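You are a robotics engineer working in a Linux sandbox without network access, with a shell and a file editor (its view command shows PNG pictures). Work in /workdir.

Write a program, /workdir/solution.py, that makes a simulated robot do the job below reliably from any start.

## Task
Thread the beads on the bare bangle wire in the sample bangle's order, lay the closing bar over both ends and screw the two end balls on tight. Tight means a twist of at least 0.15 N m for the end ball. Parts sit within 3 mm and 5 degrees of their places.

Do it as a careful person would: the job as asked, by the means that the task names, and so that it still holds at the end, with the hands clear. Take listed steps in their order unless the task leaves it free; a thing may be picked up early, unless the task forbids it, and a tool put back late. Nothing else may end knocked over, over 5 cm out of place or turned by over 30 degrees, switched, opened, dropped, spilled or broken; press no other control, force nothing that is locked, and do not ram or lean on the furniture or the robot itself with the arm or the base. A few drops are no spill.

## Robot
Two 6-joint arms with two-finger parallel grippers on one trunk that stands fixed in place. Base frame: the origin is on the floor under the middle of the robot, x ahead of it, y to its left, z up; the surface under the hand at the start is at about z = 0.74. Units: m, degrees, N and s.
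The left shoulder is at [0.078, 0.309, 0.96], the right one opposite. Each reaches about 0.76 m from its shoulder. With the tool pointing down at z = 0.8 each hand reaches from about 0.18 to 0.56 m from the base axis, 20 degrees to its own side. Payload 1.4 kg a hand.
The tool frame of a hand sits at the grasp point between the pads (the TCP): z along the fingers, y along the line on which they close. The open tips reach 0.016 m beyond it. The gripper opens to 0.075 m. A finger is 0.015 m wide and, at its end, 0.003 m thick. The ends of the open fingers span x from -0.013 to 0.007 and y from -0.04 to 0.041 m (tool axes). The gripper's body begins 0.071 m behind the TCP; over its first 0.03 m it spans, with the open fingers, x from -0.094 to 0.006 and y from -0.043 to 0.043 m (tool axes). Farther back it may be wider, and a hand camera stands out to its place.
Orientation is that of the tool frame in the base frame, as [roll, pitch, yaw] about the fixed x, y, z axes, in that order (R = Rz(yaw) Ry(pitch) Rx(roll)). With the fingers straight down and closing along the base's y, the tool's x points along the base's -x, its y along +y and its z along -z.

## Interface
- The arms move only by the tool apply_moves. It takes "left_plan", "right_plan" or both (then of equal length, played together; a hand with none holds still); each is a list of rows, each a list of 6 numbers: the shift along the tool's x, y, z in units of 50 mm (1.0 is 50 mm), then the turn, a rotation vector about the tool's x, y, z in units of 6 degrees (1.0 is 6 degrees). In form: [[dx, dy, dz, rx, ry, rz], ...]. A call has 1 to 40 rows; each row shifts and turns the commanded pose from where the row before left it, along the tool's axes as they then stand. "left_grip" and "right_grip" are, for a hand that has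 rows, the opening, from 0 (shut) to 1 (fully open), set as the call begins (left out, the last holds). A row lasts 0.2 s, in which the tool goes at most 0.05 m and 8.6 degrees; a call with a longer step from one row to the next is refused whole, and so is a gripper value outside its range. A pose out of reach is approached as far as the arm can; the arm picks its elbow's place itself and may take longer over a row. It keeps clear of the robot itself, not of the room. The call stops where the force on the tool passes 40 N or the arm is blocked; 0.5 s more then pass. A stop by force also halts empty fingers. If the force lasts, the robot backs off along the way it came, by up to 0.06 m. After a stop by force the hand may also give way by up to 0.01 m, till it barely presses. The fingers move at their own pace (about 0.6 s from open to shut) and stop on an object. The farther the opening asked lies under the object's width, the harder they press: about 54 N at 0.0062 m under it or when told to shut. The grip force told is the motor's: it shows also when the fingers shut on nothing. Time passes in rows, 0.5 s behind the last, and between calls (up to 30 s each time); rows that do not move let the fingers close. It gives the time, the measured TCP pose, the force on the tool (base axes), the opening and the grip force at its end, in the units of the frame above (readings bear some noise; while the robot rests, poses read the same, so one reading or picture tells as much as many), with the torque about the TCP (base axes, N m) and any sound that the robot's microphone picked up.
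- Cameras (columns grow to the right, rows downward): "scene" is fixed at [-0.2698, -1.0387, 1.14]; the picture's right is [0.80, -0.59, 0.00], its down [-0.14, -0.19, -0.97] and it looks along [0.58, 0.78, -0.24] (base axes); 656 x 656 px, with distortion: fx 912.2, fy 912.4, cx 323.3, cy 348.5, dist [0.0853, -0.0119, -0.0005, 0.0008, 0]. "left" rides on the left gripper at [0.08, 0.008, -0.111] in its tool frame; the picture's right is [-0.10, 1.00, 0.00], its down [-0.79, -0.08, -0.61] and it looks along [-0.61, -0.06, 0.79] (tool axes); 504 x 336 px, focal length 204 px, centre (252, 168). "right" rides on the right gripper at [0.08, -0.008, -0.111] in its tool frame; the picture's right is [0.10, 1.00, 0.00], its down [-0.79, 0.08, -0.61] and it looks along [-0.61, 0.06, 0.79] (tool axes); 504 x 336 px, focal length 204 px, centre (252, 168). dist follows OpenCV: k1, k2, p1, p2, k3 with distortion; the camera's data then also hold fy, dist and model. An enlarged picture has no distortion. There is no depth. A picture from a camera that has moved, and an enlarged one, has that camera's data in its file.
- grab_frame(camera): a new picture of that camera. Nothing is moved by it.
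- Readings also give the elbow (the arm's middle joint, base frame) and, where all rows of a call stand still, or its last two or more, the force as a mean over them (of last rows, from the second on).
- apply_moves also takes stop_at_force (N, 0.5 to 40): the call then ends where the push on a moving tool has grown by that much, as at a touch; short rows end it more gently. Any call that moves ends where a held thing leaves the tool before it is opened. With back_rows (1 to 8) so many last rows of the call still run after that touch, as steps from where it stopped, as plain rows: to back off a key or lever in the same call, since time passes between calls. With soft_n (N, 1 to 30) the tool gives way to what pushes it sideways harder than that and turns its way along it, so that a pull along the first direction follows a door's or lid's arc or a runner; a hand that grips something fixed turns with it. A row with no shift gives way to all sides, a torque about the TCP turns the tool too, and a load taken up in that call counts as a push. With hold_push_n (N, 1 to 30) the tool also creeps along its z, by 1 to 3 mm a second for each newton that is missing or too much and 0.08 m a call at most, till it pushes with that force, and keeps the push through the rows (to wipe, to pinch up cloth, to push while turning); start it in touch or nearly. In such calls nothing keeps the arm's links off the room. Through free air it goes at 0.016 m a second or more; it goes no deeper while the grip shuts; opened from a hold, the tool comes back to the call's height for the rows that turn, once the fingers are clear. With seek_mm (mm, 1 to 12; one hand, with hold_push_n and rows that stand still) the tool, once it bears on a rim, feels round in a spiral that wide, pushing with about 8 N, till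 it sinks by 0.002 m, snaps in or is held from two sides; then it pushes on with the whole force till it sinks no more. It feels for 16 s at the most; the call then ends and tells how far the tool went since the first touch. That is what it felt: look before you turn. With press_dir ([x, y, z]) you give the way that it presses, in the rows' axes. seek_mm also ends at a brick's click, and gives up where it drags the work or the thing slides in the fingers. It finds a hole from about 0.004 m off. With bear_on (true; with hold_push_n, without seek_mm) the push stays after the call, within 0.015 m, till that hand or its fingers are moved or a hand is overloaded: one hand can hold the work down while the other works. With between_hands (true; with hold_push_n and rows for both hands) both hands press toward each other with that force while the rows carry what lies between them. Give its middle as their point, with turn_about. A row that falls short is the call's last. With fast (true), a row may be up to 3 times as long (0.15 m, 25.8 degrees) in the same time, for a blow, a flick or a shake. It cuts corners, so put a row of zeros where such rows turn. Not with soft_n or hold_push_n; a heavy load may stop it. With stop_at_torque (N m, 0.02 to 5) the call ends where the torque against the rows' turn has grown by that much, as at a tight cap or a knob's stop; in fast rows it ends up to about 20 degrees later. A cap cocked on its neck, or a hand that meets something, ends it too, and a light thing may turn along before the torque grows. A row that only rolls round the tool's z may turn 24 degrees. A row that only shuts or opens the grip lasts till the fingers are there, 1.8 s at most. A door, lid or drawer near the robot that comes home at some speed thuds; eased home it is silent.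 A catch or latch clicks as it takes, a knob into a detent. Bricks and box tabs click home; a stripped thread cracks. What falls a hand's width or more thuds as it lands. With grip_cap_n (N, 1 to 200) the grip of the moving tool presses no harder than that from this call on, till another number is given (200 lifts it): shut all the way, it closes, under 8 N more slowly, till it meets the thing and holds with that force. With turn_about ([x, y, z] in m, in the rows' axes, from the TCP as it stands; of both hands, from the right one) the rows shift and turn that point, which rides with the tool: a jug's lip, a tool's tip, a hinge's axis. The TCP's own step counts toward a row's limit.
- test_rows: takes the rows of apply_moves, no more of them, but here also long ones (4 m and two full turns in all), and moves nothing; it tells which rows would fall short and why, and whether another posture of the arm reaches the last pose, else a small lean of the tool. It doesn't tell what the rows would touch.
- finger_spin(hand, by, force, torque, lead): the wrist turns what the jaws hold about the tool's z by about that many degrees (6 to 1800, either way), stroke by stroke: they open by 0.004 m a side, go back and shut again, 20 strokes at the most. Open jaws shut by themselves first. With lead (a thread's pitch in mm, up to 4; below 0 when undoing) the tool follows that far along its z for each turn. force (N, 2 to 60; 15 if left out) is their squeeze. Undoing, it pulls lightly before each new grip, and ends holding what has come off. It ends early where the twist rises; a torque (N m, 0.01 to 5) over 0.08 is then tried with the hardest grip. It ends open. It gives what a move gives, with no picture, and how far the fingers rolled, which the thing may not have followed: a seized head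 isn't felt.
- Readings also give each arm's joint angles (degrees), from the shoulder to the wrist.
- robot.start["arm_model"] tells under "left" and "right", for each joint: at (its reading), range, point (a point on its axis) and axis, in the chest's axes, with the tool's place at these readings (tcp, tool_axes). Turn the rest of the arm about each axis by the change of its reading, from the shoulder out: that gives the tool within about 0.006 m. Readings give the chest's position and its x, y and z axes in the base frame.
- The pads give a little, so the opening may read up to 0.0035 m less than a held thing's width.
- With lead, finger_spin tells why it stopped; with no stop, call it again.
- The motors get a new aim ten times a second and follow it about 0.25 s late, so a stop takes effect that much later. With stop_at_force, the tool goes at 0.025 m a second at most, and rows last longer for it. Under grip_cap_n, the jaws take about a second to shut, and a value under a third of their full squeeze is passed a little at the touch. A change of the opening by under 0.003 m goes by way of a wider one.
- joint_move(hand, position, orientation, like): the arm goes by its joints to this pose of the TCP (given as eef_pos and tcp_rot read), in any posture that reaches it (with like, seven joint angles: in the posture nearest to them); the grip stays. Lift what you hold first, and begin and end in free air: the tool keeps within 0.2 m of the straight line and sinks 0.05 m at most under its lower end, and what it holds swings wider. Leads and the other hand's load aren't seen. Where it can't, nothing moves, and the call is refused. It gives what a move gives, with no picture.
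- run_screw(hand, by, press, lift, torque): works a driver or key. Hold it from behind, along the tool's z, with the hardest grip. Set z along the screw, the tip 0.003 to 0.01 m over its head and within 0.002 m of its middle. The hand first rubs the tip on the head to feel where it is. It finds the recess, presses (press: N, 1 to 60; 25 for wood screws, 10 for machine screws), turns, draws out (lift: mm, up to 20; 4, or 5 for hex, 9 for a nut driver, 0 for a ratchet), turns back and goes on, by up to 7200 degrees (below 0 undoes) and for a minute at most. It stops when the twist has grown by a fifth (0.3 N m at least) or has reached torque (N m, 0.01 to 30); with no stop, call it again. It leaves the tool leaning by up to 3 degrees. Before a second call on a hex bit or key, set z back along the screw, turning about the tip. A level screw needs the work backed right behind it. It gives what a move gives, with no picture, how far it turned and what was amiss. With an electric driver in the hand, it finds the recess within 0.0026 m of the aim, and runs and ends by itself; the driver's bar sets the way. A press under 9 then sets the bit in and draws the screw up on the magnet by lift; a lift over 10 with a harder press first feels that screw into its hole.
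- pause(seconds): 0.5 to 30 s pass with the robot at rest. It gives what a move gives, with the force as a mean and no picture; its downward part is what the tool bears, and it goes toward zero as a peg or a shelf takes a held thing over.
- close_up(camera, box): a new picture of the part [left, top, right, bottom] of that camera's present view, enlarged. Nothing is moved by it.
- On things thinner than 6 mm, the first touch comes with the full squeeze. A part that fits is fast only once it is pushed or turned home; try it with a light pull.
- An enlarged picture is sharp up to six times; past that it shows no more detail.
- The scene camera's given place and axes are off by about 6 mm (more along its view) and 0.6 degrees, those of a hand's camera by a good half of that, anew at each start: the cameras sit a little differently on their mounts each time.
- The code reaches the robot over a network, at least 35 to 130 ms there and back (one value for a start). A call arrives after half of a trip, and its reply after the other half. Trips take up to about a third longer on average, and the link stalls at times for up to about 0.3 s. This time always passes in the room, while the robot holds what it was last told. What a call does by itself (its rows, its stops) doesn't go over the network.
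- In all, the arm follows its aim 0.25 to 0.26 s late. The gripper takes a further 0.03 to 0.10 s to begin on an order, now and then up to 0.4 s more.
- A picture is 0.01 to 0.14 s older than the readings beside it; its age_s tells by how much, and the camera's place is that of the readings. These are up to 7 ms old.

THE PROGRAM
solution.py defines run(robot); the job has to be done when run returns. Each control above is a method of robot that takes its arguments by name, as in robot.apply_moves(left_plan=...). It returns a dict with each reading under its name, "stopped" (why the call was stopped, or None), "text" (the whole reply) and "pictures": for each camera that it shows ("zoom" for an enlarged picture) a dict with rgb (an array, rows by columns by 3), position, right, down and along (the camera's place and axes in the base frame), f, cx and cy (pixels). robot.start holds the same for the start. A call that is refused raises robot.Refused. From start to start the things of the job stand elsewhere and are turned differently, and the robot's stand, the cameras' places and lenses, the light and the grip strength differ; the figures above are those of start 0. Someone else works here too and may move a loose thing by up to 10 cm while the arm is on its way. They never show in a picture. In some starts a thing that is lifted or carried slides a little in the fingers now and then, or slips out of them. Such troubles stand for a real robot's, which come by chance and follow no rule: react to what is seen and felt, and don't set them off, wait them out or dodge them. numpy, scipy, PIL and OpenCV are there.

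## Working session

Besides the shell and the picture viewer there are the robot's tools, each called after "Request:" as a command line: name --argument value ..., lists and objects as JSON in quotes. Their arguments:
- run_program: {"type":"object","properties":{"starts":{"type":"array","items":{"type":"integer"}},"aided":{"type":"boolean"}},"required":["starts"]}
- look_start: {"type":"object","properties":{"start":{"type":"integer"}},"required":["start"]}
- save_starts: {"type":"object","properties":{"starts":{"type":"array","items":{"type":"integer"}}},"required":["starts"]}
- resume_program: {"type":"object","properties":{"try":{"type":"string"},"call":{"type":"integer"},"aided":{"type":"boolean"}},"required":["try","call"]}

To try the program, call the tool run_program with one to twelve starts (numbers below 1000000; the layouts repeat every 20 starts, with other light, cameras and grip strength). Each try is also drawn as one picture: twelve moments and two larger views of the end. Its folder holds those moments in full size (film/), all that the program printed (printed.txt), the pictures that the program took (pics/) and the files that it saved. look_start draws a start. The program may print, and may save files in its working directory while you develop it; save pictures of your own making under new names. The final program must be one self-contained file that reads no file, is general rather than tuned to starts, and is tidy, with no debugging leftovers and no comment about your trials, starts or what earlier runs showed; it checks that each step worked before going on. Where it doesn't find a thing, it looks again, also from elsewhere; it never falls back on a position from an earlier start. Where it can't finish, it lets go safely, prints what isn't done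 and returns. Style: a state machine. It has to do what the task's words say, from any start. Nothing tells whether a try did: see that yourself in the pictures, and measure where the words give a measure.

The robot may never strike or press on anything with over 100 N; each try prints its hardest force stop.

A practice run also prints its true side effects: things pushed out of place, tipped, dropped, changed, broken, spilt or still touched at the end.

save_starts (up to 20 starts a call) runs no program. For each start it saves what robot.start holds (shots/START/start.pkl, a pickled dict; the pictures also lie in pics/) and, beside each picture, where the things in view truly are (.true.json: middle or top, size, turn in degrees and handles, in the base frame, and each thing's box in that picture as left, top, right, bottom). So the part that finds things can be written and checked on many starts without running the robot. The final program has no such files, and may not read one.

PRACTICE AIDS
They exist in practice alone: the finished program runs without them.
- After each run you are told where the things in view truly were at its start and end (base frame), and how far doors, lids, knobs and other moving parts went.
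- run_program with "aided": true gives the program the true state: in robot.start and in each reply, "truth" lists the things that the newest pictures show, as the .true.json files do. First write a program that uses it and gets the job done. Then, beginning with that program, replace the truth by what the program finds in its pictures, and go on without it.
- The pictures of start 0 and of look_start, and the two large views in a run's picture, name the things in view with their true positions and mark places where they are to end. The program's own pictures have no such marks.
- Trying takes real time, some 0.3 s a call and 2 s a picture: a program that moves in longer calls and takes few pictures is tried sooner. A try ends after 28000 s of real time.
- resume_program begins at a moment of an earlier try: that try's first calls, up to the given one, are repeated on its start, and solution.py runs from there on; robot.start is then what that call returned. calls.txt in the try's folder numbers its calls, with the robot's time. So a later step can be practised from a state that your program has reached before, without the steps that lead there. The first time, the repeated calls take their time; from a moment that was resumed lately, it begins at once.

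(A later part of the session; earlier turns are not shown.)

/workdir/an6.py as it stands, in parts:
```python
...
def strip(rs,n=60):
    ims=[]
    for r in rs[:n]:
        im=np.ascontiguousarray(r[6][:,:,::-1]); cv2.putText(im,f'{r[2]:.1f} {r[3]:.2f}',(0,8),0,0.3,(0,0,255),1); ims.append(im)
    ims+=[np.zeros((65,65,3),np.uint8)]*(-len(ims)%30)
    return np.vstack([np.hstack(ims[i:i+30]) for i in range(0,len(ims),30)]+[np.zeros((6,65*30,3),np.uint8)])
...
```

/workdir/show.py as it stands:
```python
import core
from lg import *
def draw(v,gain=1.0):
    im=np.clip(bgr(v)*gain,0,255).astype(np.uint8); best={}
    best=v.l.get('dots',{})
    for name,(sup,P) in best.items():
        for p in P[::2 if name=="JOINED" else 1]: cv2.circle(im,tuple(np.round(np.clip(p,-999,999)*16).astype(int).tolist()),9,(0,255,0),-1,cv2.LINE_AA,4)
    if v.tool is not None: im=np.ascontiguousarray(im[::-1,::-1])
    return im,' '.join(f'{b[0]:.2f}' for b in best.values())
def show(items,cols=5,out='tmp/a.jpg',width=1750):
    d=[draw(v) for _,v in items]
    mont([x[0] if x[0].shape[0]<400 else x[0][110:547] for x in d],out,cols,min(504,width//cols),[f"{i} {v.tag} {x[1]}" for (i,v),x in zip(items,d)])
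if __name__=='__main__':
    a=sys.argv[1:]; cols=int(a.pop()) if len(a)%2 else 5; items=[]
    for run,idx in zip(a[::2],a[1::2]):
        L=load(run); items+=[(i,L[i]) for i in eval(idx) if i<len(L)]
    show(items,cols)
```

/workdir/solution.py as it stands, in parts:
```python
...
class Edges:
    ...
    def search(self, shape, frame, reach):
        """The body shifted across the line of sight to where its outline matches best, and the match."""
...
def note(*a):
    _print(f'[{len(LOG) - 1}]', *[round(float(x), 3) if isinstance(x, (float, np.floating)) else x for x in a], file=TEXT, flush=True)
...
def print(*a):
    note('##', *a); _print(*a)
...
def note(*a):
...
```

Request:
run_program --starts '[404,410,412,416,418,419,429,425]' --aided true

```text
start 404: the program ran to its end; ended at 205 s after 134 calls; force stops 0; side effects: none; picture: runs/032_start404/film.png
truly, at the start (base frame, m): teal bead middle [0.369, 0.212, 0.746], turned -84.0 degrees; white bead middle [0.3, -0.166, 0.746], turned -93.0 degrees; pink bead middle [0.704, 0.399, 0.746], turned 106.0 degrees; yellow bead middle [0.65, -0.141, 0.746], turned 10.0 degrees; white bead middle [0.469, -0.039, 0.753], turned -131.0 degrees; purple bead middle [0.648, 0.485, 0.746], turned -6.0 degrees; teal bead middle [0.358, -0.187, 0.746], turned 13.0 degrees; white bead middle [0.692, 0.169, 0.746], turned 165.0 degrees; pink bead middle [0.451, 0.461, 0.746], turned -175.0 degrees; yellow bead middle [0.518, 0.177, 0.746], turned 49.0 degrees; white bead middle [0.399, 0.075, 0.746], turned -75.0 degrees; purple bead middle [0.304, 0.224, 0.746], turned 64.0 degrees; closing bar middle [0.541, 0.534, 0.758], turned -94.0 degrees; end ball middle [0.46, 0.279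, 0.754], turned -127.0 degrees; end ball middle [0.418, 0.13, 0.747], turned -74.0 degrees; red bead middle [0.434, -0.027, 0.753], turned -86.0 degrees
truly, at the end (base frame, m): teal bead middle [0.369, 0.212, 0.746], turned -84.0 degrees; white bead middle [0.3, -0.166, 0.746], turned -93.0 degrees; pink bead middle [0.704, 0.399, 0.746], turned 106.0 degrees; yellow bead middle [0.65, -0.141, 0.746], turned 10.0 degrees; white bead middle [0.469, -0.039, 0.753], turned -131.0 degrees; purple bead middle [0.648, 0.485, 0.746], turned -6.0 degrees; teal bead middle [0.358, -0.187, 0.746], turned 13.0 degrees; white bead middle [0.692, 0.169, 0.746], turned 165.0 degrees; pink bead middle [0.451, 0.461, 0.746], turned -175.0 degrees; yellow bead middle [0.518, 0.177, 0.746], turned 49.0 degrees; white bead middle [0.399, 0.075, 0.746], turned -75.0 degrees; purple bead middle [0.304, 0.224, 0.746], turned 64.0 degrees; closing bar middle [0.323, 0.0, 0.742], turned 131.0 degrees; end ball middle [0.46, 0.279, 0.754], turned -127.0 degrees; end ball middle [0.418, 0.13, 0.747], turned -74.0 degrees; blue bead middle [0.504, 0.338, 0.753], turned -85.0 degrees
line_up: the held thing left the tool
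line_up: the held thing left the tool
line_up: the held thing left the tool
line_up: test over
Not done: closing bar, end ball, end ball

start 410: the program ran to its end; ended at 257 s after 191 calls; force stops 0; side effects: none; picture: runs/032_start410/film.png
truly, at the start (base frame, m): teal bead middle [0.49, -0.086, 0.753], turned -47.0 degrees; white bead middle [0.501, 0.003, 0.753], turned -146.0 degrees; pink bead middle [0.355, 0.268, 0.746], turned -94.0 degrees; yellow bead middle [0.47, -0.205, 0.753], turned 88.0 degrees; white bead middle [0.254, 0.038, 0.746], turned 8.0 degrees; purple bead middle [0.657, 0.394, 0.746], turned -168.0 degrees; teal bead middle [0.51, -0.245, 0.746], turned -14.0 degrees; white bead middle [0.477, 0.28, 0.753], turned 119.0 degrees; pink bead middle [0.303, 0.274, 0.746], turned 15.0 degrees; yellow bead middle [0.336, 0.141, 0.746], turned -70.0 degrees; white bead middle [0.583, -0.09, 0.753], turned 89.0 degrees; purple bead middle [0.631, 0.226, 0.746], turned 101.0 degrees; closing bar middle [0.544, 0.48, 0.758], turned -129.0 degrees; end ball middle [0.389, 0.171, 0.747], turned -99.0 degrees; end ball middle [0.391, 0.046, 0.747], turned 44.0 degrees; orange bead middle [0.454, -0.127, 0.753], turned -90.0 degrees
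truly, at the end (base frame, m): teal bead middle [0.49, -0.086, 0.753], turned -47.0 degrees; white bead middle [0.501, 0.003, 0.753], turned -146.0 degrees; pink bead middle [0.355, 0.268, 0.746], turned -94.0 degrees; yellow bead middle [0.47, -0.205, 0.753], turned 88.0 degrees; white bead middle [0.254, 0.038, 0.746], turned 8.0 degrees; purple bead middle [0.657, 0.394, 0.746], turned -168.0 degrees; teal bead middle [0.51, -0.245, 0.746], turned -14.0 degrees; white bead middle [0.479, 0.279, 0.753], turned 119.0 degrees; pink bead middle [0.303, 0.274, 0.746], turned 15.0 degrees; yellow bead middle [0.336, 0.141, 0.746], turned -70.0 degrees; white bead middle [0.583, -0.09, 0.753], turned 89.0 degrees; purple bead middle [0.631, 0.226, 0.746], turned 101.0 degrees; closing bar middle [0.323, 0.004, 0.742], turned 130.0 degrees; end ball middle [0.389, 0.171, 0.747], turned -99.0 degrees; end ball middle [0.391, 0.046, 0.747], turned 44.0 degrees; blue bead middle [0.503, 0.326, 0.753], turned -90.0 degrees
line_up: the held thing left the tool
inspect_bar: the closing bar is not where it was
choose: no closing bar is in sight
line_up: the held thing left the tool
line_up: the held thing left the tool
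line_up: test over
Not done: closing bar, end ball, end ball

start 412: the program ran to its end; ended at 393 s after 248 calls; force stops 0; side effects: none; picture: runs/032_start412/film.png
truly, at the start (base frame, m): teal bead middle [0.639, -0.208, 0.746], turned 165.0 degrees; white bead middle [0.535, -0.34, 0.746], turned -136.0 degrees; pink bead middle [0.415, -0.05, 0.746], turned 161.0 degrees; yellow bead middle [0.34, -0.218, 0.746], turned -113.0 degrees; white bead middle [0.599, -0.079, 0.753], turned 30.0 degrees; purple bead middle [0.433, 0.436, 0.746], turned 65.0 degrees; teal bead middle [0.579, -0.276, 0.753], turned 145.0 degrees; white bead middle [0.392, 0.088, 0.746], turned 59.0 degrees; pink bead middle [0.335, 0.227, 0.746], turned 47.0 degrees; yellow bead middle [0.566, 0.279, 0.753], turned 92.0 degrees; white bead middle [0.356, 0.038, 0.746], turned -71.0 degrees; purple bead middle [0.669, 0.007, 0.746], turned 138.0 degrees; closing bar middle [0.555, 0.436, 0.758], turned -88.0 degrees; end ball middle [0.283, 0.276, 0.747], turned -2.0 degrees; end ball middle [0.608, -0.164, 0.754], turned 72.0 degrees; orange bead middle [0.482, -0.207, 0.753], turned -94.0 degrees
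truly, at the end (base frame, m): teal bead middle [0.639, -0.208, 0.746], turned 165.0 degrees; white bead middle [0.535, -0.34, 0.746], turned -136.0 degrees; pink bead middle [0.415, -0.05, 0.746], turned 161.0 degrees; yellow bead middle [0.34, -0.218, 0.746], turned -113.0 degrees; white bead middle [0.599, -0.079, 0.753], turned 30.0 degrees; purple bead middle [0.433, 0.436, 0.746], turned 65.0 degrees; teal bead middle [0.579, -0.276, 0.753], turned 145.0 degrees; white bead middle [0.392, 0.088, 0.746], turned 59.0 degrees; pink bead middle [0.335, 0.227, 0.746], turned 47.0 degrees; yellow bead middle [0.566, 0.279, 0.753], turned 92.0 degrees; white bead middle [0.356, 0.038, 0.746], turned -71.0 degrees; purple bead middle [0.669, 0.007, 0.746], turned 138.0 degrees; closing bar middle [0.341, -0.04, 0.742], turned -51.0 degrees; end ball middle [0.283, 0.276, 0.747], turned -2.0 degrees; end ball middle [0.608, -0.164, 0.754], turned 72.0 degrees; bead dish middle [0.478, 0.566, 0.76], turned -90.0 degrees
line_up: the held thing left the tool
inspect_bar: the closing bar is not where it was
choose: no closing bar is in sight
pick: the left hand does not get to its place
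pick: the left hand does not get to its place
line_up: the held thing left the tool
line_up: the held thing left the tool
line_up: test over
Not done: closing bar, end ball, end ball

start 416: the program ran to its end; ended at 208 s after 134 calls; force stops 0; side effects: none; picture: runs/032_start416/film.png
truly, at the start (base frame, m): teal bead middle [0.354, -0.058, 0.746], turned 9.0 degrees; white bead middle [0.44, -0.255, 0.748], turned 168.0 degrees; pink bead middle [0.32, 0.416, 0.746], turned -76.0 degrees; yellow bead middle [0.632, 0.044, 0.746], turned -128.0 degrees; white bead middle [0.29, -0.088, 0.746], turned -87.0 degrees; purple bead middle [0.549, 0.252, 0.753], turned -145.0 degrees; teal bead middle [0.378, -0.144, 0.746], turned -174.0 degrees; white bead middle [0.64, 0.184, 0.746], turned 1.0 degrees; pink bead middle [0.402, 0.332, 0.748], turned -107.0 degrees; yellow bead middle [0.409, 0.382, 0.746], turned -73.0 degrees; white bead middle [0.541, -0.245, 0.753], turned 131.0 degrees; purple bead middle [0.684, 0.359, 0.746], turned 138.0 degrees; closing bar middle [0.549, 0.474, 0.758], turned -96.0 degrees; end ball middle [0.284, 0.128, 0.747], turned -77.0 degrees; end ball middle [0.633, -0.064, 0.747], turned 111.0 degrees; bare bangle wire middle [0.498, 0.05, 0.821], turned -90.0 degrees
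truly, at the end (base frame, m): teal bead middle [0.354, -0.058, 0.746], turned 9.0 degrees; white bead middle [0.44, -0.255, 0.748], turned 168.0 degrees; pink bead middle [0.32, 0.416, 0.746], turned -76.0 degrees; yellow bead middle [0.632, 0.044, 0.746], turned -128.0 degrees; white bead middle [0.29, -0.088, 0.746], turned -87.0 degrees; purple bead middle [0.549, 0.252, 0.753], turned -145.0 degrees; teal bead middle [0.378, -0.144, 0.746], turned -174.0 degrees; white bead middle [0.64, 0.184, 0.746], turned 1.0 degrees; pink bead middle [0.402, 0.332, 0.748], turned -107.0 degrees; yellow bead middle [0.409, 0.382, 0.746], turned -73.0 degrees; white bead middle [0.541, -0.245, 0.753], turned 131.0 degrees; purple bead middle [0.684, 0.359, 0.746], turned 138.0 degrees; closing bar middle [0.34, 0.026, 0.742], turned 137.0 degrees; end ball middle [0.284, 0.128, 0.747], turned -77.0 degrees; end ball middle [0.633, -0.064, 0.747], turned 111.0 degrees; bead dish middle [0.518, -0.528, 0.76], turned -90.0 degrees
line_up: the held thing left the tool
line_up: the held thing left the tool
pick: the closing bar is not where it was
line_up: the held thing left the tool
line_up: test over
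Not done: closing bar, end ball, end ball

start 418: the program ran to its end; ended at 314 s after 190 calls; force stops 0; side effects: none; picture: runs/032_start418/film.png
truly, at the start (base frame, m): teal bead middle [0.584, -0.463, 0.746], turned 97.0 degrees; white bead middle [0.301, -0.238, 0.746], turned 144.0 degrees; pink bead middle [0.335, 0.245, 0.746], turned 5.0 degrees; yellow bead middle [0.702, -0.06, 0.746], turned 91.0 degrees; white bead middle [0.454, -0.402, 0.746], turned -72.0 degrees; purple bead middle [0.522, 0.141, 0.753], turned -4.0 degrees; teal bead middle [0.51, -0.207, 0.753], turned -87.0 degrees; white bead middle [0.464, 0.132, 0.753], turned 19.0 degrees; pink bead middle [0.348, 0.392, 0.746], turned -85.0 degrees; yellow bead middle [0.332, 0.011, 0.746], turned -11.0 degrees; white bead middle [0.317, -0.298, 0.746], turned -123.0 degrees; purple bead middle [0.598, -0.009, 0.746], turned -99.0 degrees; closing bar middle [0.538, 0.392, 0.758], turned -113.0 degrees; end ball middle [0.264, 0.141, 0.747], turned -67.0 degrees; end ball middle [0.521, -0.32, 0.754], turned -136.0 degrees; red bead middle [0.451, -0.185, 0.753], turned -87.0 degrees
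truly, at the end (base frame, m): teal bead middle [0.584, -0.463, 0.746], turned 97.0 degrees; white bead middle [0.301, -0.238, 0.746], turned 144.0 degrees; pink bead middle [0.335, 0.245, 0.746], turned 5.0 degrees; yellow bead middle [0.702, -0.06, 0.746], turned 91.0 degrees; white bead middle [0.454, -0.402, 0.746], turned -72.0 degrees; purple bead middle [0.522, 0.141, 0.753], turned -4.0 degrees; teal bead middle [0.51, -0.207, 0.753], turned -87.0 degrees; white bead middle [0.464, 0.132, 0.753], turned 19.0 degrees; pink bead middle [0.348, 0.392, 0.746], turned -85.0 degrees; yellow bead middle [0.332, 0.011, 0.746], turned -11.0 degrees; white bead middle [0.317, -0.298, 0.746], turned -123.0 degrees; purple bead middle [0.598, -0.009, 0.746], turned -99.0 degrees; closing bar middle [0.588, 0.326, 0.748], turned -114.0 degrees; end ball middle [0.264, 0.141, 0.747], turned -67.0 degrees; end ball middle [0.521, -0.32, 0.754], turned -136.0 degrees; orange bead middle [0.459, -0.291, 0.753], turned -87.0 degrees
line_up: the held thing left the tool
line_up: the held thing left the tool
line_up: the held thing left the tool
pick: the closing bar is not where it was
pick: the closing bar is not where it was
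pick: the fingers missed the closing bar
pick: the fingers missed the closing bar
pick: the closing bar is not where it was
pick: the closing bar is not where it was
pick: the closing bar is not where it was
pick: the closing bar is not where it was
Not done: closing bar, end ball, end ball

start 419: the program ran to its end; ended at 306 s after 213 calls; force stops 0; side effects: none; picture: runs/032_start419/film.png
truly, at the start (base frame, m): teal bead middle [0.322, -0.183, 0.746], turned 128.0 degrees; white bead middle [0.615, -0.286, 0.746], turned -114.0 degrees; pink bead middle [0.374, 0.198, 0.746], turned -36.0 degrees; yellow bead middle [0.659, 0.0, 0.746], turned -115.0 degrees; white bead middle [0.32, -0.251, 0.746], turned -69.0 degrees; purple bead middle [0.371, -0.082, 0.746], turned 62.0 degrees; teal bead middle [0.549, -0.35, 0.753], turned 67.0 degrees; white bead middle [0.602, -0.012, 0.746], turned -87.0 degrees; pink bead middle [0.39, 0.132, 0.746], turned 9.0 degrees; yellow bead middle [0.398, 0.376, 0.746], turned 94.0 degrees; white bead middle [0.554, -0.416, 0.746], turned 64.0 degrees; purple bead middle [0.326, 0.236, 0.746], turned -68.0 degrees; closing bar middle [0.558, 0.377, 0.758], turned -57.0 degrees; end ball middle [0.578, 0.186, 0.754], turned 5.0 degrees; end ball middle [0.653, -0.344, 0.747], turned 16.0 degrees; red bead middle [0.451, -0.171, 0.753], turned -90.0 degrees
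truly, at the end (base frame, m): teal bead middle [0.322, -0.183, 0.746], turned 128.0 degrees; white bead middle [0.615, -0.286, 0.746], turned -114.0 degrees; pink bead middle [0.374, 0.198, 0.746], turned -36.0 degrees; yellow bead middle [0.659, 0.0, 0.746], turned -115.0 degrees; white bead middle [0.32, -0.251, 0.746], turned -69.0 degrees; purple bead middle [0.371, -0.082, 0.746], turned 62.0 degrees; teal bead middle [0.549, -0.35, 0.753], turned 67.0 degrees; white bead middle [0.602, -0.012, 0.746], turned -87.0 degrees; pink bead middle [0.39, 0.132, 0.746], turned 9.0 degrees; yellow bead middle [0.398, 0.376, 0.746], turned 94.0 degrees; white bead middle [0.554, -0.416, 0.746], turned 64.0 degrees; purple bead middle [0.326, 0.236, 0.746], turned -68.0 degrees; closing bar middle [0.535, 0.345, 0.75], turned 4.0 degrees; end ball middle [0.578, 0.186, 0.754], turned 5.0 degrees; end ball middle [0.653, -0.344, 0.747], turned 16.0 degrees; bead dish middle [0.478, 0.516, 0.76], turned -90.0 degrees
line_up: the held thing left the tool
inspect_bar: the closing bar is not where it was
choose: no closing bar is in sight
pick: the left hand does not get to its place
pick: the left hand does not get to its place
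pick: the left hand does not get to its place
pick: the left hand does not get to its place
pick: the left hand does not get to its place
pick: the left hand does not get to its place
Not done: closing bar, end ball, end ball

start 429: the program ran to its end; ended at 287 s after 165 calls; force stops 0; side effects: none; picture: runs/032_start429/film.png
truly, at the start (base frame, m): teal bead middle [0.326, -0.239, 0.746], turned 7.0 degrees; white bead middle [0.649, -0.292, 0.746], turned 58.0 degrees; pink bead middle [0.4, 0.0, 0.746], turned 4.0 degrees; yellow bead middle [0.55, -0.228, 0.753], turned -11.0 degrees; white bead middle [0.631, -0.342, 0.746], turned 27.0 degrees; purple bead middle [0.676, 0.252, 0.746], turned -29.0 degrees; teal bead middle [0.302, -0.093, 0.746], turned -16.0 degrees; white bead middle [0.284, 0.085, 0.746], turned -153.0 degrees; pink bead middle [0.604, -0.059, 0.746], turned -48.0 degrees; yellow bead middle [0.601, -0.103, 0.746], turned 35.0 degrees; white bead middle [0.555, -0.183, 0.753], turned 27.0 degrees; purple bead middle [0.556, 0.287, 0.746], turned -157.0 degrees; closing bar middle [0.521, 0.356, 0.758], turned -68.0 degrees; end ball middle [0.322, 0.062, 0.747], turned -11.0 degrees; end ball middle [0.455, -0.397, 0.747], turned 117.0 degrees; bead dish middle [0.478, 0.516, 0.76], turned -90.0 degrees
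truly, at the end (base frame, m): teal bead middle [0.326, -0.239, 0.746], turned 7.0 degrees; white bead middle [0.649, -0.292, 0.746], turned 58.0 degrees; pink bead middle [0.397, 0.003, 0.746], turned 7.0 degrees; yellow bead middle [0.55, -0.228, 0.753], turned -11.0 degrees; white bead middle [0.631, -0.342, 0.746], turned 27.0 degrees; purple bead middle [0.676, 0.252, 0.746], turned -29.0 degrees; teal bead middle [0.302, -0.093, 0.746], turned -16.0 degrees; white bead middle [0.284, 0.085, 0.746], turned -153.0 degrees; pink bead middle [0.604, -0.059, 0.746], turned -48.0 degrees; yellow bead middle [0.601, -0.103, 0.746], turned 35.0 degrees; white bead middle [0.555, -0.183, 0.753], turned 27.0 degrees; purple bead middle [0.556, 0.287, 0.746], turned -157.0 degrees; closing bar middle [0.321, -0.021, 0.742], turned 45.0 degrees; end ball middle [0.322, 0.062, 0.747], turned -11.0 degrees; end ball middle [0.455, -0.397, 0.747], turned 117.0 degrees; bead dish middle [0.478, 0.516, 0.76], turned -90.0 degrees
line_up: the held thing left the tool
line_up: the held thing left the tool
line_up: the held thing left the tool
line_up: test over
Not done: closing bar, end ball, end ball

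start 425: the program ran to its end; ended at 297 s after 168 calls; force stops 0; side effects: none; picture: runs/032_start425/film.png
truly, at the start (base frame, m): teal bead middle [0.373, -0.335, 0.746], turned 124.0 degrees; white bead middle [0.343, -0.434, 0.746], turned -154.0 degrees; pink bead middle [0.251, 0.072, 0.746], turned 3.0 degrees; yellow bead middle [0.471, -0.443, 0.746], turned 172.0 degrees; white bead middle [0.651, -0.049, 0.746], turned 52.0 degrees; purple bead middle [0.435, 0.326, 0.746], turned 105.0 degrees; teal bead middle [0.309, -0.086, 0.746], turned 121.0 degrees; white bead middle [0.36, 0.131, 0.746], turned -120.0 degrees; pink bead middle [0.546, 0.2, 0.753], turned -77.0 degrees; yellow bead middle [0.68, -0.1, 0.746], turned -92.0 degrees; white bead middle [0.599, -0.278, 0.753], turned 115.0 degrees; purple bead middle [0.549, 0.251, 0.753], turned -143.0 degrees; closing bar middle [0.568, 0.362, 0.758], turned -74.0 degrees; end ball middle [0.372, 0.302, 0.747], turned 91.0 degrees; end ball middle [0.54, -0.294, 0.754], turned -68.0 degrees; red bead middle [0.459, -0.168, 0.753], turned -87.0 degrees
truly, at the end (base frame, m): teal bead middle [0.373, -0.335, 0.746], turned 124.0 degrees; white bead middle [0.343, -0.434, 0.746], turned -154.0 degrees; pink bead middle [0.251, 0.072, 0.746], turned 3.0 degrees; yellow bead middle [0.471, -0.443, 0.746], turned 172.0 degrees; white bead middle [0.651, -0.049, 0.746], turned 52.0 degrees; purple bead middle [0.435, 0.326, 0.746], turned 105.0 degrees; teal bead middle [0.309, -0.086, 0.746], turned 121.0 degrees; white bead middle [0.36, 0.131, 0.746], turned -120.0 degrees; pink bead middle [0.546, 0.2, 0.753], turned -77.0 degrees; yellow bead middle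 [0.68, -0.1, 0.746], turned -92.0 degrees; white bead middle [0.599, -0.278, 0.753], turned 115.0 degrees; purple bead middle [0.549, 0.251, 0.753], turned -143.0 degrees; closing bar middle [0.338, 0.006, 0.742], turned 134.0 degrees; end ball middle [0.372, 0.302, 0.747], turned 91.0 degrees; end ball middle [0.54, -0.294, 0.754], turned -68.0 degrees; bead dish middle [0.478, 0.516, 0.76], turned -90.0 degrees
line_up: the held thing left the tool
line_up: the held thing left the tool
line_up: the held thing left the tool
line_up: test over
Not done: closing bar, end ball, end ball
```

```bash
cd /workdir && grep -vE ">> (plan|choose|recover|inspect_bar|pick)" runs/032_start418/trace.txt | awk '/DROP/{n++} n>=3' | cut -c1-140 | head -24; echo; grep -vE ">> (plan|choose|recover|inspect_bar|pick)" runs/032_start419/trace.txt | awk '/DROP/{n++} n>=1' | cut -c1-140 | sed -n 5,36p
```

```text
[46] DROP closing bar [ 549.98  355.62  789.39]
[46] ## line_up: the held thing left the tool
[46] >> find_wire call 110 snap 26 t=169 real=216 12
[47] wire 0.731 [497.43 -45.85 864.40] -0.644
[47] check closing bar 0.113 [ 0.47  0.97  0.11] None
[48] bar 0.49 [ 594.00  323.58  730.41] 65.331 [ 0.00 -0.00  1.00]
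[48] pick left [  65.33  135.00    0.00] [  4.88   0.00  13.88] 0.032
[49]   fit 0.245 [ 4.65 -9.54 -2.09] [34.01 -7.97 31.48] [ 3.43 12.59 -1.03]
[49] ## pick: the closing bar is not where it was
[50] bar 0.445 [ 588.90  325.17  737.62] 65.452 [ 0.00 -0.00  1.00]
[51] bar 0.487 [ 599.72  325.04  725.84] 65.488 [ 0.00 -0.00  1.00]
[51] pick left [  65.49  140.00    0.00] [  4.87   0.00  13.87] 0.032
[52]   fit 0.316 [  5.29 -10.21   0.82] [32.36 -9.18 32.09] [ 6.03 15.29 -0.29]
[52] ## pick: the closing bar is not where it was
[53] bar 0.425 [ 587.98  326.01  737.68] 65.562 [ 0.00 -0.00  1.00]
[54] bar 0.496 [ 596.42  328.11  729.48] 65.731 [ 0.00 -0.00  1.00]
[54] pick left [-114.27  180.00    0.00] [  0.50   0.00  13.00] 0.032
[55]   fit 0.448 [ 1.35  4.02  0.86] [  4.38   0.30  46.90] [ 1.17 -0.03 -0.06]
[56]   fit 0.44 [ 0.18 -0.11  3.01] [  1.84   0.57  18.31] [ 1.42  0.10  0.00]
[57]   fit 0.472 [ 0.92  0.77  3.93] [ 1.80  0.94  9.34] [ 1.34 -1.04 -0.04]
[57] ## pick: the fingers missed the closing bar
[58] bar 0.466 [ 587.38  327.66  729.83] 65.757 [ 0.00 -0.00  1.00]
[58] pick left [-24.24 176.00 -90.00] [  0.50   0.00  13.70] 0.032
[59]   fit 0.413 [12.12 -3.68 -6.39] [-0.47 -8.88 50.28] [ 2.60 -9.65  0.89]

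[35] check closing bar 0.121 [-1.12  1.35 -1.61] None
[36] bar 0.271 [ 552.60  355.52  746.13] -57.178 [ 0.00  0.00  1.00]
[37] bar 0.28 [ 554.92  356.11  742.24] -57.361 [ 0.00  0.00  1.00]
[38] bar 0.165 [ 565.65  349.67  728.34] -55.992 [ 0.00 -0.00  1.00]
[38] ## inspect_bar: the closing bar is not where it was
[38] ## choose: no closing bar is in sight
[38] >> survey call 82 snap 16 t=142 real=193 12
[66] bars [0.84, 0.56, 0.27]
[66] >> find_wire call 129 snap 17 t=180 real=228 12
[67] wire 0.766 [496.41 -52.17 864.92] -0.823
[67] check closing bar 0.088 [-1.29  1.35 -1.77] None
[68] bar 0.864 [ 576.36  330.34  744.19] 5.471 [ 0.00 -0.00  1.00]
[68] pick left [   5.47  140.00    0.00] [  4.87   0.00  13.87] 0.032
[69]   fit 0.85 [ 5.45  0.47 -2.45] [ 22.53   1.05  41.62] [-1.65 -1.07  0.33]
[70]   fit 0.761 [-1.20 -1.76  0.77] [12.06 -2.35 20.38] [ 1.92  0.73 -0.12]
[70] ## pick: the left hand does not get to its place
[71] bar 0.857 [ 568.43  334.25  744.67] 4.633 [-0.00 -0.00  1.00]
[71] pick left [   4.63  135.00    0.00] [  4.88   0.00  13.88] 0.032
[72]   fit 0.835 [ 6.76 -4.19 -2.97] [23.13 -2.17 41.57] [-1.36 -0.77 -0.19]
[73]   fit 0.782 [-0.53  1.02  0.66] [13.32 -0.25 22.24] [ 0.98  0.28  0.09]
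[73] ## pick: the left hand does not get to its place
[74] bar 0.842 [ 558.86  333.61  744.70] 5.687 [-0.00 -0.00  1.00]
[74] pick left [   5.69  140.00    0.00] [  4.87   0.00  13.87] 0.032
[75]   fit 0.864 [ 5.02 -1.54 -2.77] [ 24.55   0.98  42.62] [-1.25 -0.96  0.09]
[76]   fit 0.829 [ 0.46  0.45  0.27] [ 10.80   0.20  21.81] [ 0.54  0.27  0.18]
[76] ## pick: the left hand does not get to its place
[77] bar 0.871 [ 548.03  334.91  744.62] 4.549 [-0.00 -0.00  1.00]
[77] pick left [   4.55  135.00    0.00] [  4.88   0.00  13.88] 0.032
[78]   fit 0.903 [ 6.03 -1.22 -2.84] [ 25.43   1.57  39.46] [-1.01 -0.80  0.18]
[79]   fit 0.823 [-1.36 -0.07  1.87] [11.64 -1.52 20.48] [ 1.49  0.52 -0.17]
[79] ## pick: the left hand does not get to its place
[80] bar 0.868 [ 541.92  336.77  744.00] 3.72 [-0.00 -0.00  1.00]
```

```bash
cd /workdir && python3 show.py 032_start418 "[48,49,57]" 032_start419 "[68,70,79]" 3
```

```text
(no output)
```

View /workdir/tmp/a.jpg

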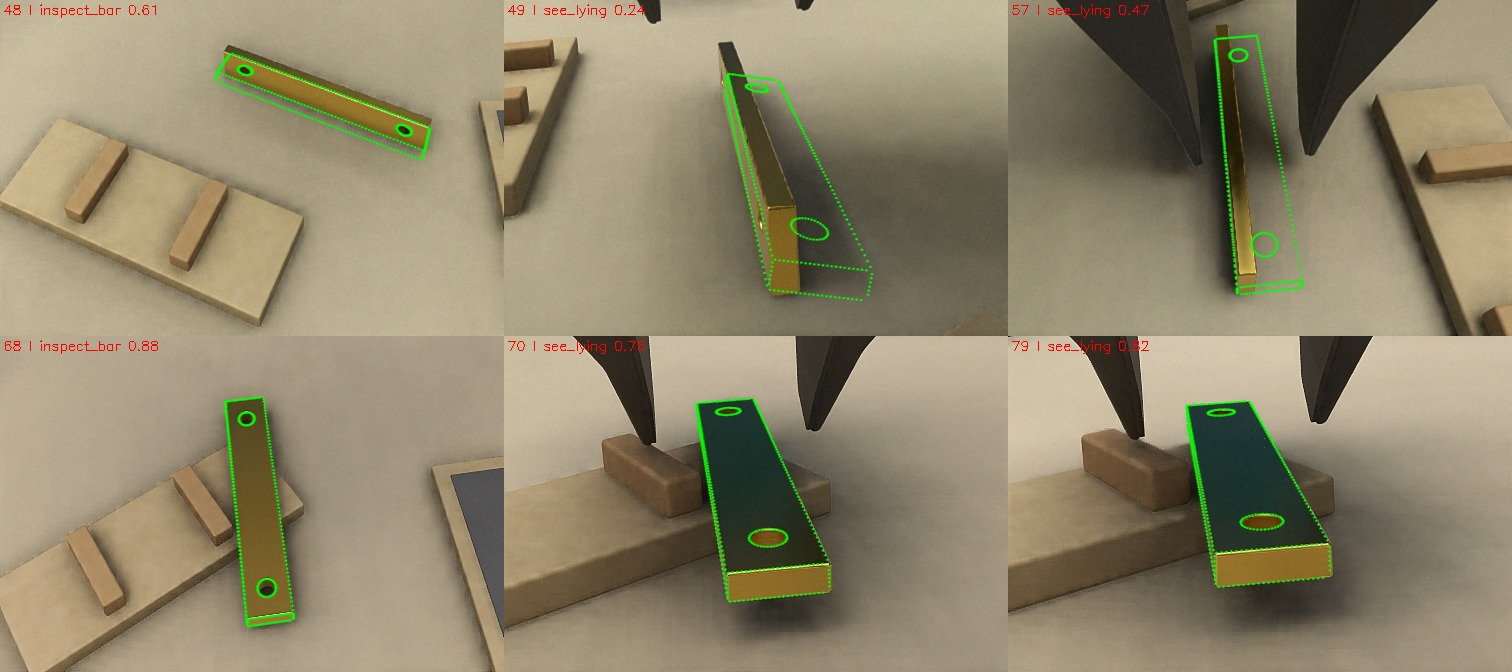

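```bash
cd /workdir
cat > final.py <<'E'
import glob,re
parts=[open(f).read().strip('\n') for f in sorted(glob.glob('/workdir/src/*.py'))]
lines=[l for l in '\n\n\n'.join(parts).split('\n') if not l.strip().startswith('note(') and not l.endswith('#dev')]
open('/workdir/solution.py','w').write('\n'.join(lines)+'\n')
assert not re.search(r'\bnote\(','\n'.join(lines))
compile('\n'.join(lines),'solution.py','exec'); print(len(lines),'lines')
E
sed -i -E "s/^(.*; note\(.*)$/\1 #dev/; s/^(        r = arm.reading; F, M.*)$/\1 #dev/" src/80_job.py && python3 final.py && awk 'length>120{print FILENAME":"FNR": "length}' solution.py | wc -l; grep -n "" src/*.py | grep -v "note(" | grep -v "#dev" | awk -F: '{l=$0; sub(/^[^:]*:[^:]*:/,"",l); if(length(l)>120) print}'; python3 -m pyflakes solution.py 2>&1 | head; python3 - <<'E'
import re,ast
s=open('/workdir/solution.py').read(); t=ast.parse(s)
names=[n.name for n in ast.walk(t) if isinstance(n,(ast.FunctionDef,ast.ClassDef))]+re.findall(r'^\s*([A-Z_]{3,}) =',s,re.M)
print([n for n in set(names) if len(re.findall(r'\b'+n+r'\b',s))<2])
print([n.name for n in ast.walk(t) if isinstance(n,ast.FunctionDef) and not ast.get_docstring(n) and n.end_lineno-n.lineno>3])
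E
```

```text
1944 lines
19
src/20_view.py:94:    return cv2.remap(image, flat[..., 0], flat[..., 1], cv2.INTER_LINEAR, borderMode=cv2.BORDER_REPLICATE).reshape(shape)
src/35_shape.py:71:BEAD = Shape.of(lathe([(0, -6), (6.17, -6), (7.43, -4), (7.93, -1.7), (7.93, 1.7), (7.43, 4), (6.17, 6), (0, 6)], (1, 6))
src/45_layout.py:8:# The beads on one side of a bangle, from the charm up: to the side, below the wire's ends (m), and their lean (degrees).
src/47_parts.py:163:        size, pixel, reach = {'bar': (0.06, 0.0003, 0.003), 'ball': (0.02, 0.0002, 0.006)}.get(part.kind, (0.0175, 0.0002, 0.003))
src/48_table.py:9:    cube = [0.087, 0, -0.12] + np.array(list(itertools.product((-0.009, 0.009), (-0.017, 0, 0.017), (-0.009, 0.009)))) @ turn([0, 0.66, 0])
src/50_arm.py:76:        position, orientation, angles = (self.reading[self.side + key] for key in ('_eef_pos', '_tcp_rot', '_joint angles'))
src/50_arm.py:77:        self.shared['reading'] = self.robot.joint_move(hand=self.side, position=position, orientation=orientation, like=angles)
src/60_survey.py:21:            arm.move(swung @ pose(tool_rotation(arm.sign * yaw, pitch), np.multiply(position, [1, arm.sign, 1])), rest=1)
src/60_survey.py:60:    return [arm.true(arm.solve(shifted(p, (z - p[2, 3]) * UP), q, spare=0.012)[0]) for p, z, q in zip(poses, heights, postures)]
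src/65_plan.py:58:            if all(self.arm.reaches(self.tool_for(yaw - stroke, over)) for stroke in {0, 45 * (self.part.kind == 'ball')}):
src/65_plan.py:116:            goal = pose_with(tool_rotation(yaw, pitch, roll), finger, part.position + part.depth * UP + 0.005 * level(yaw))
src/65_plan.py:161:            if table.room(goal, 0.032, laid) > 0 and all(table.admits(grasp.arm, shifted(goal, z * UP)) for z in (0, 0.02)):
src/80_job.py:144:        stopped = arm.move(*[swing.tool_at(yaw, point=point) for yaw in yaws], swing=8.5, free=False, stop_at_torque=twist)
src/80_job.py:157:        """Look over the whole table, each time from elsewhere. The first pictures also tell how the arms' readings are off."""
src/80_job.py:299:        self.travel(self.arm, self.arm.true(self.arm.solve(shifted(self.arm.here, 0.035 * UP), self.arm.joints, 0.012)[0]))
src/80_job.py:335:        """Lower a bead or the bar on the wire. If it lands on the tip, slide it on till it sinks, or try next to there."""
src/80_job.py:360:        arm.move(*[self.over_wire([ahead, 0, -0.0015], -angle) for angle in range(5, 46, 5)], rest=1, free=False, press=2.0)
src/80_job.py:414:            self.part.frame = upright(heading(self.grasp.held_at[:3, 0]), [*self.grasp.held_at[:2, 3], TABLE_Z + RADIUS])
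src/80_job.py:419:        return self.choose if self.failed in ('inspect', 'inspect_bar', 'drag', 'pick', 'lift', 'set_down') else self.find_wire
python3.13: No module named pyflakes
['__str__', 'WIRE_RADIUS']
['sample', 'cuboid', 'measure_table_tone', '__init__', 'true', '__init__', 'apply', 'ray_misses', 'stand', 'boards', '__init__', 'find_parts', '__init__', 'saw', '__init__', '__init__', 'run', 'lay_down', 'lift', 'best']
```

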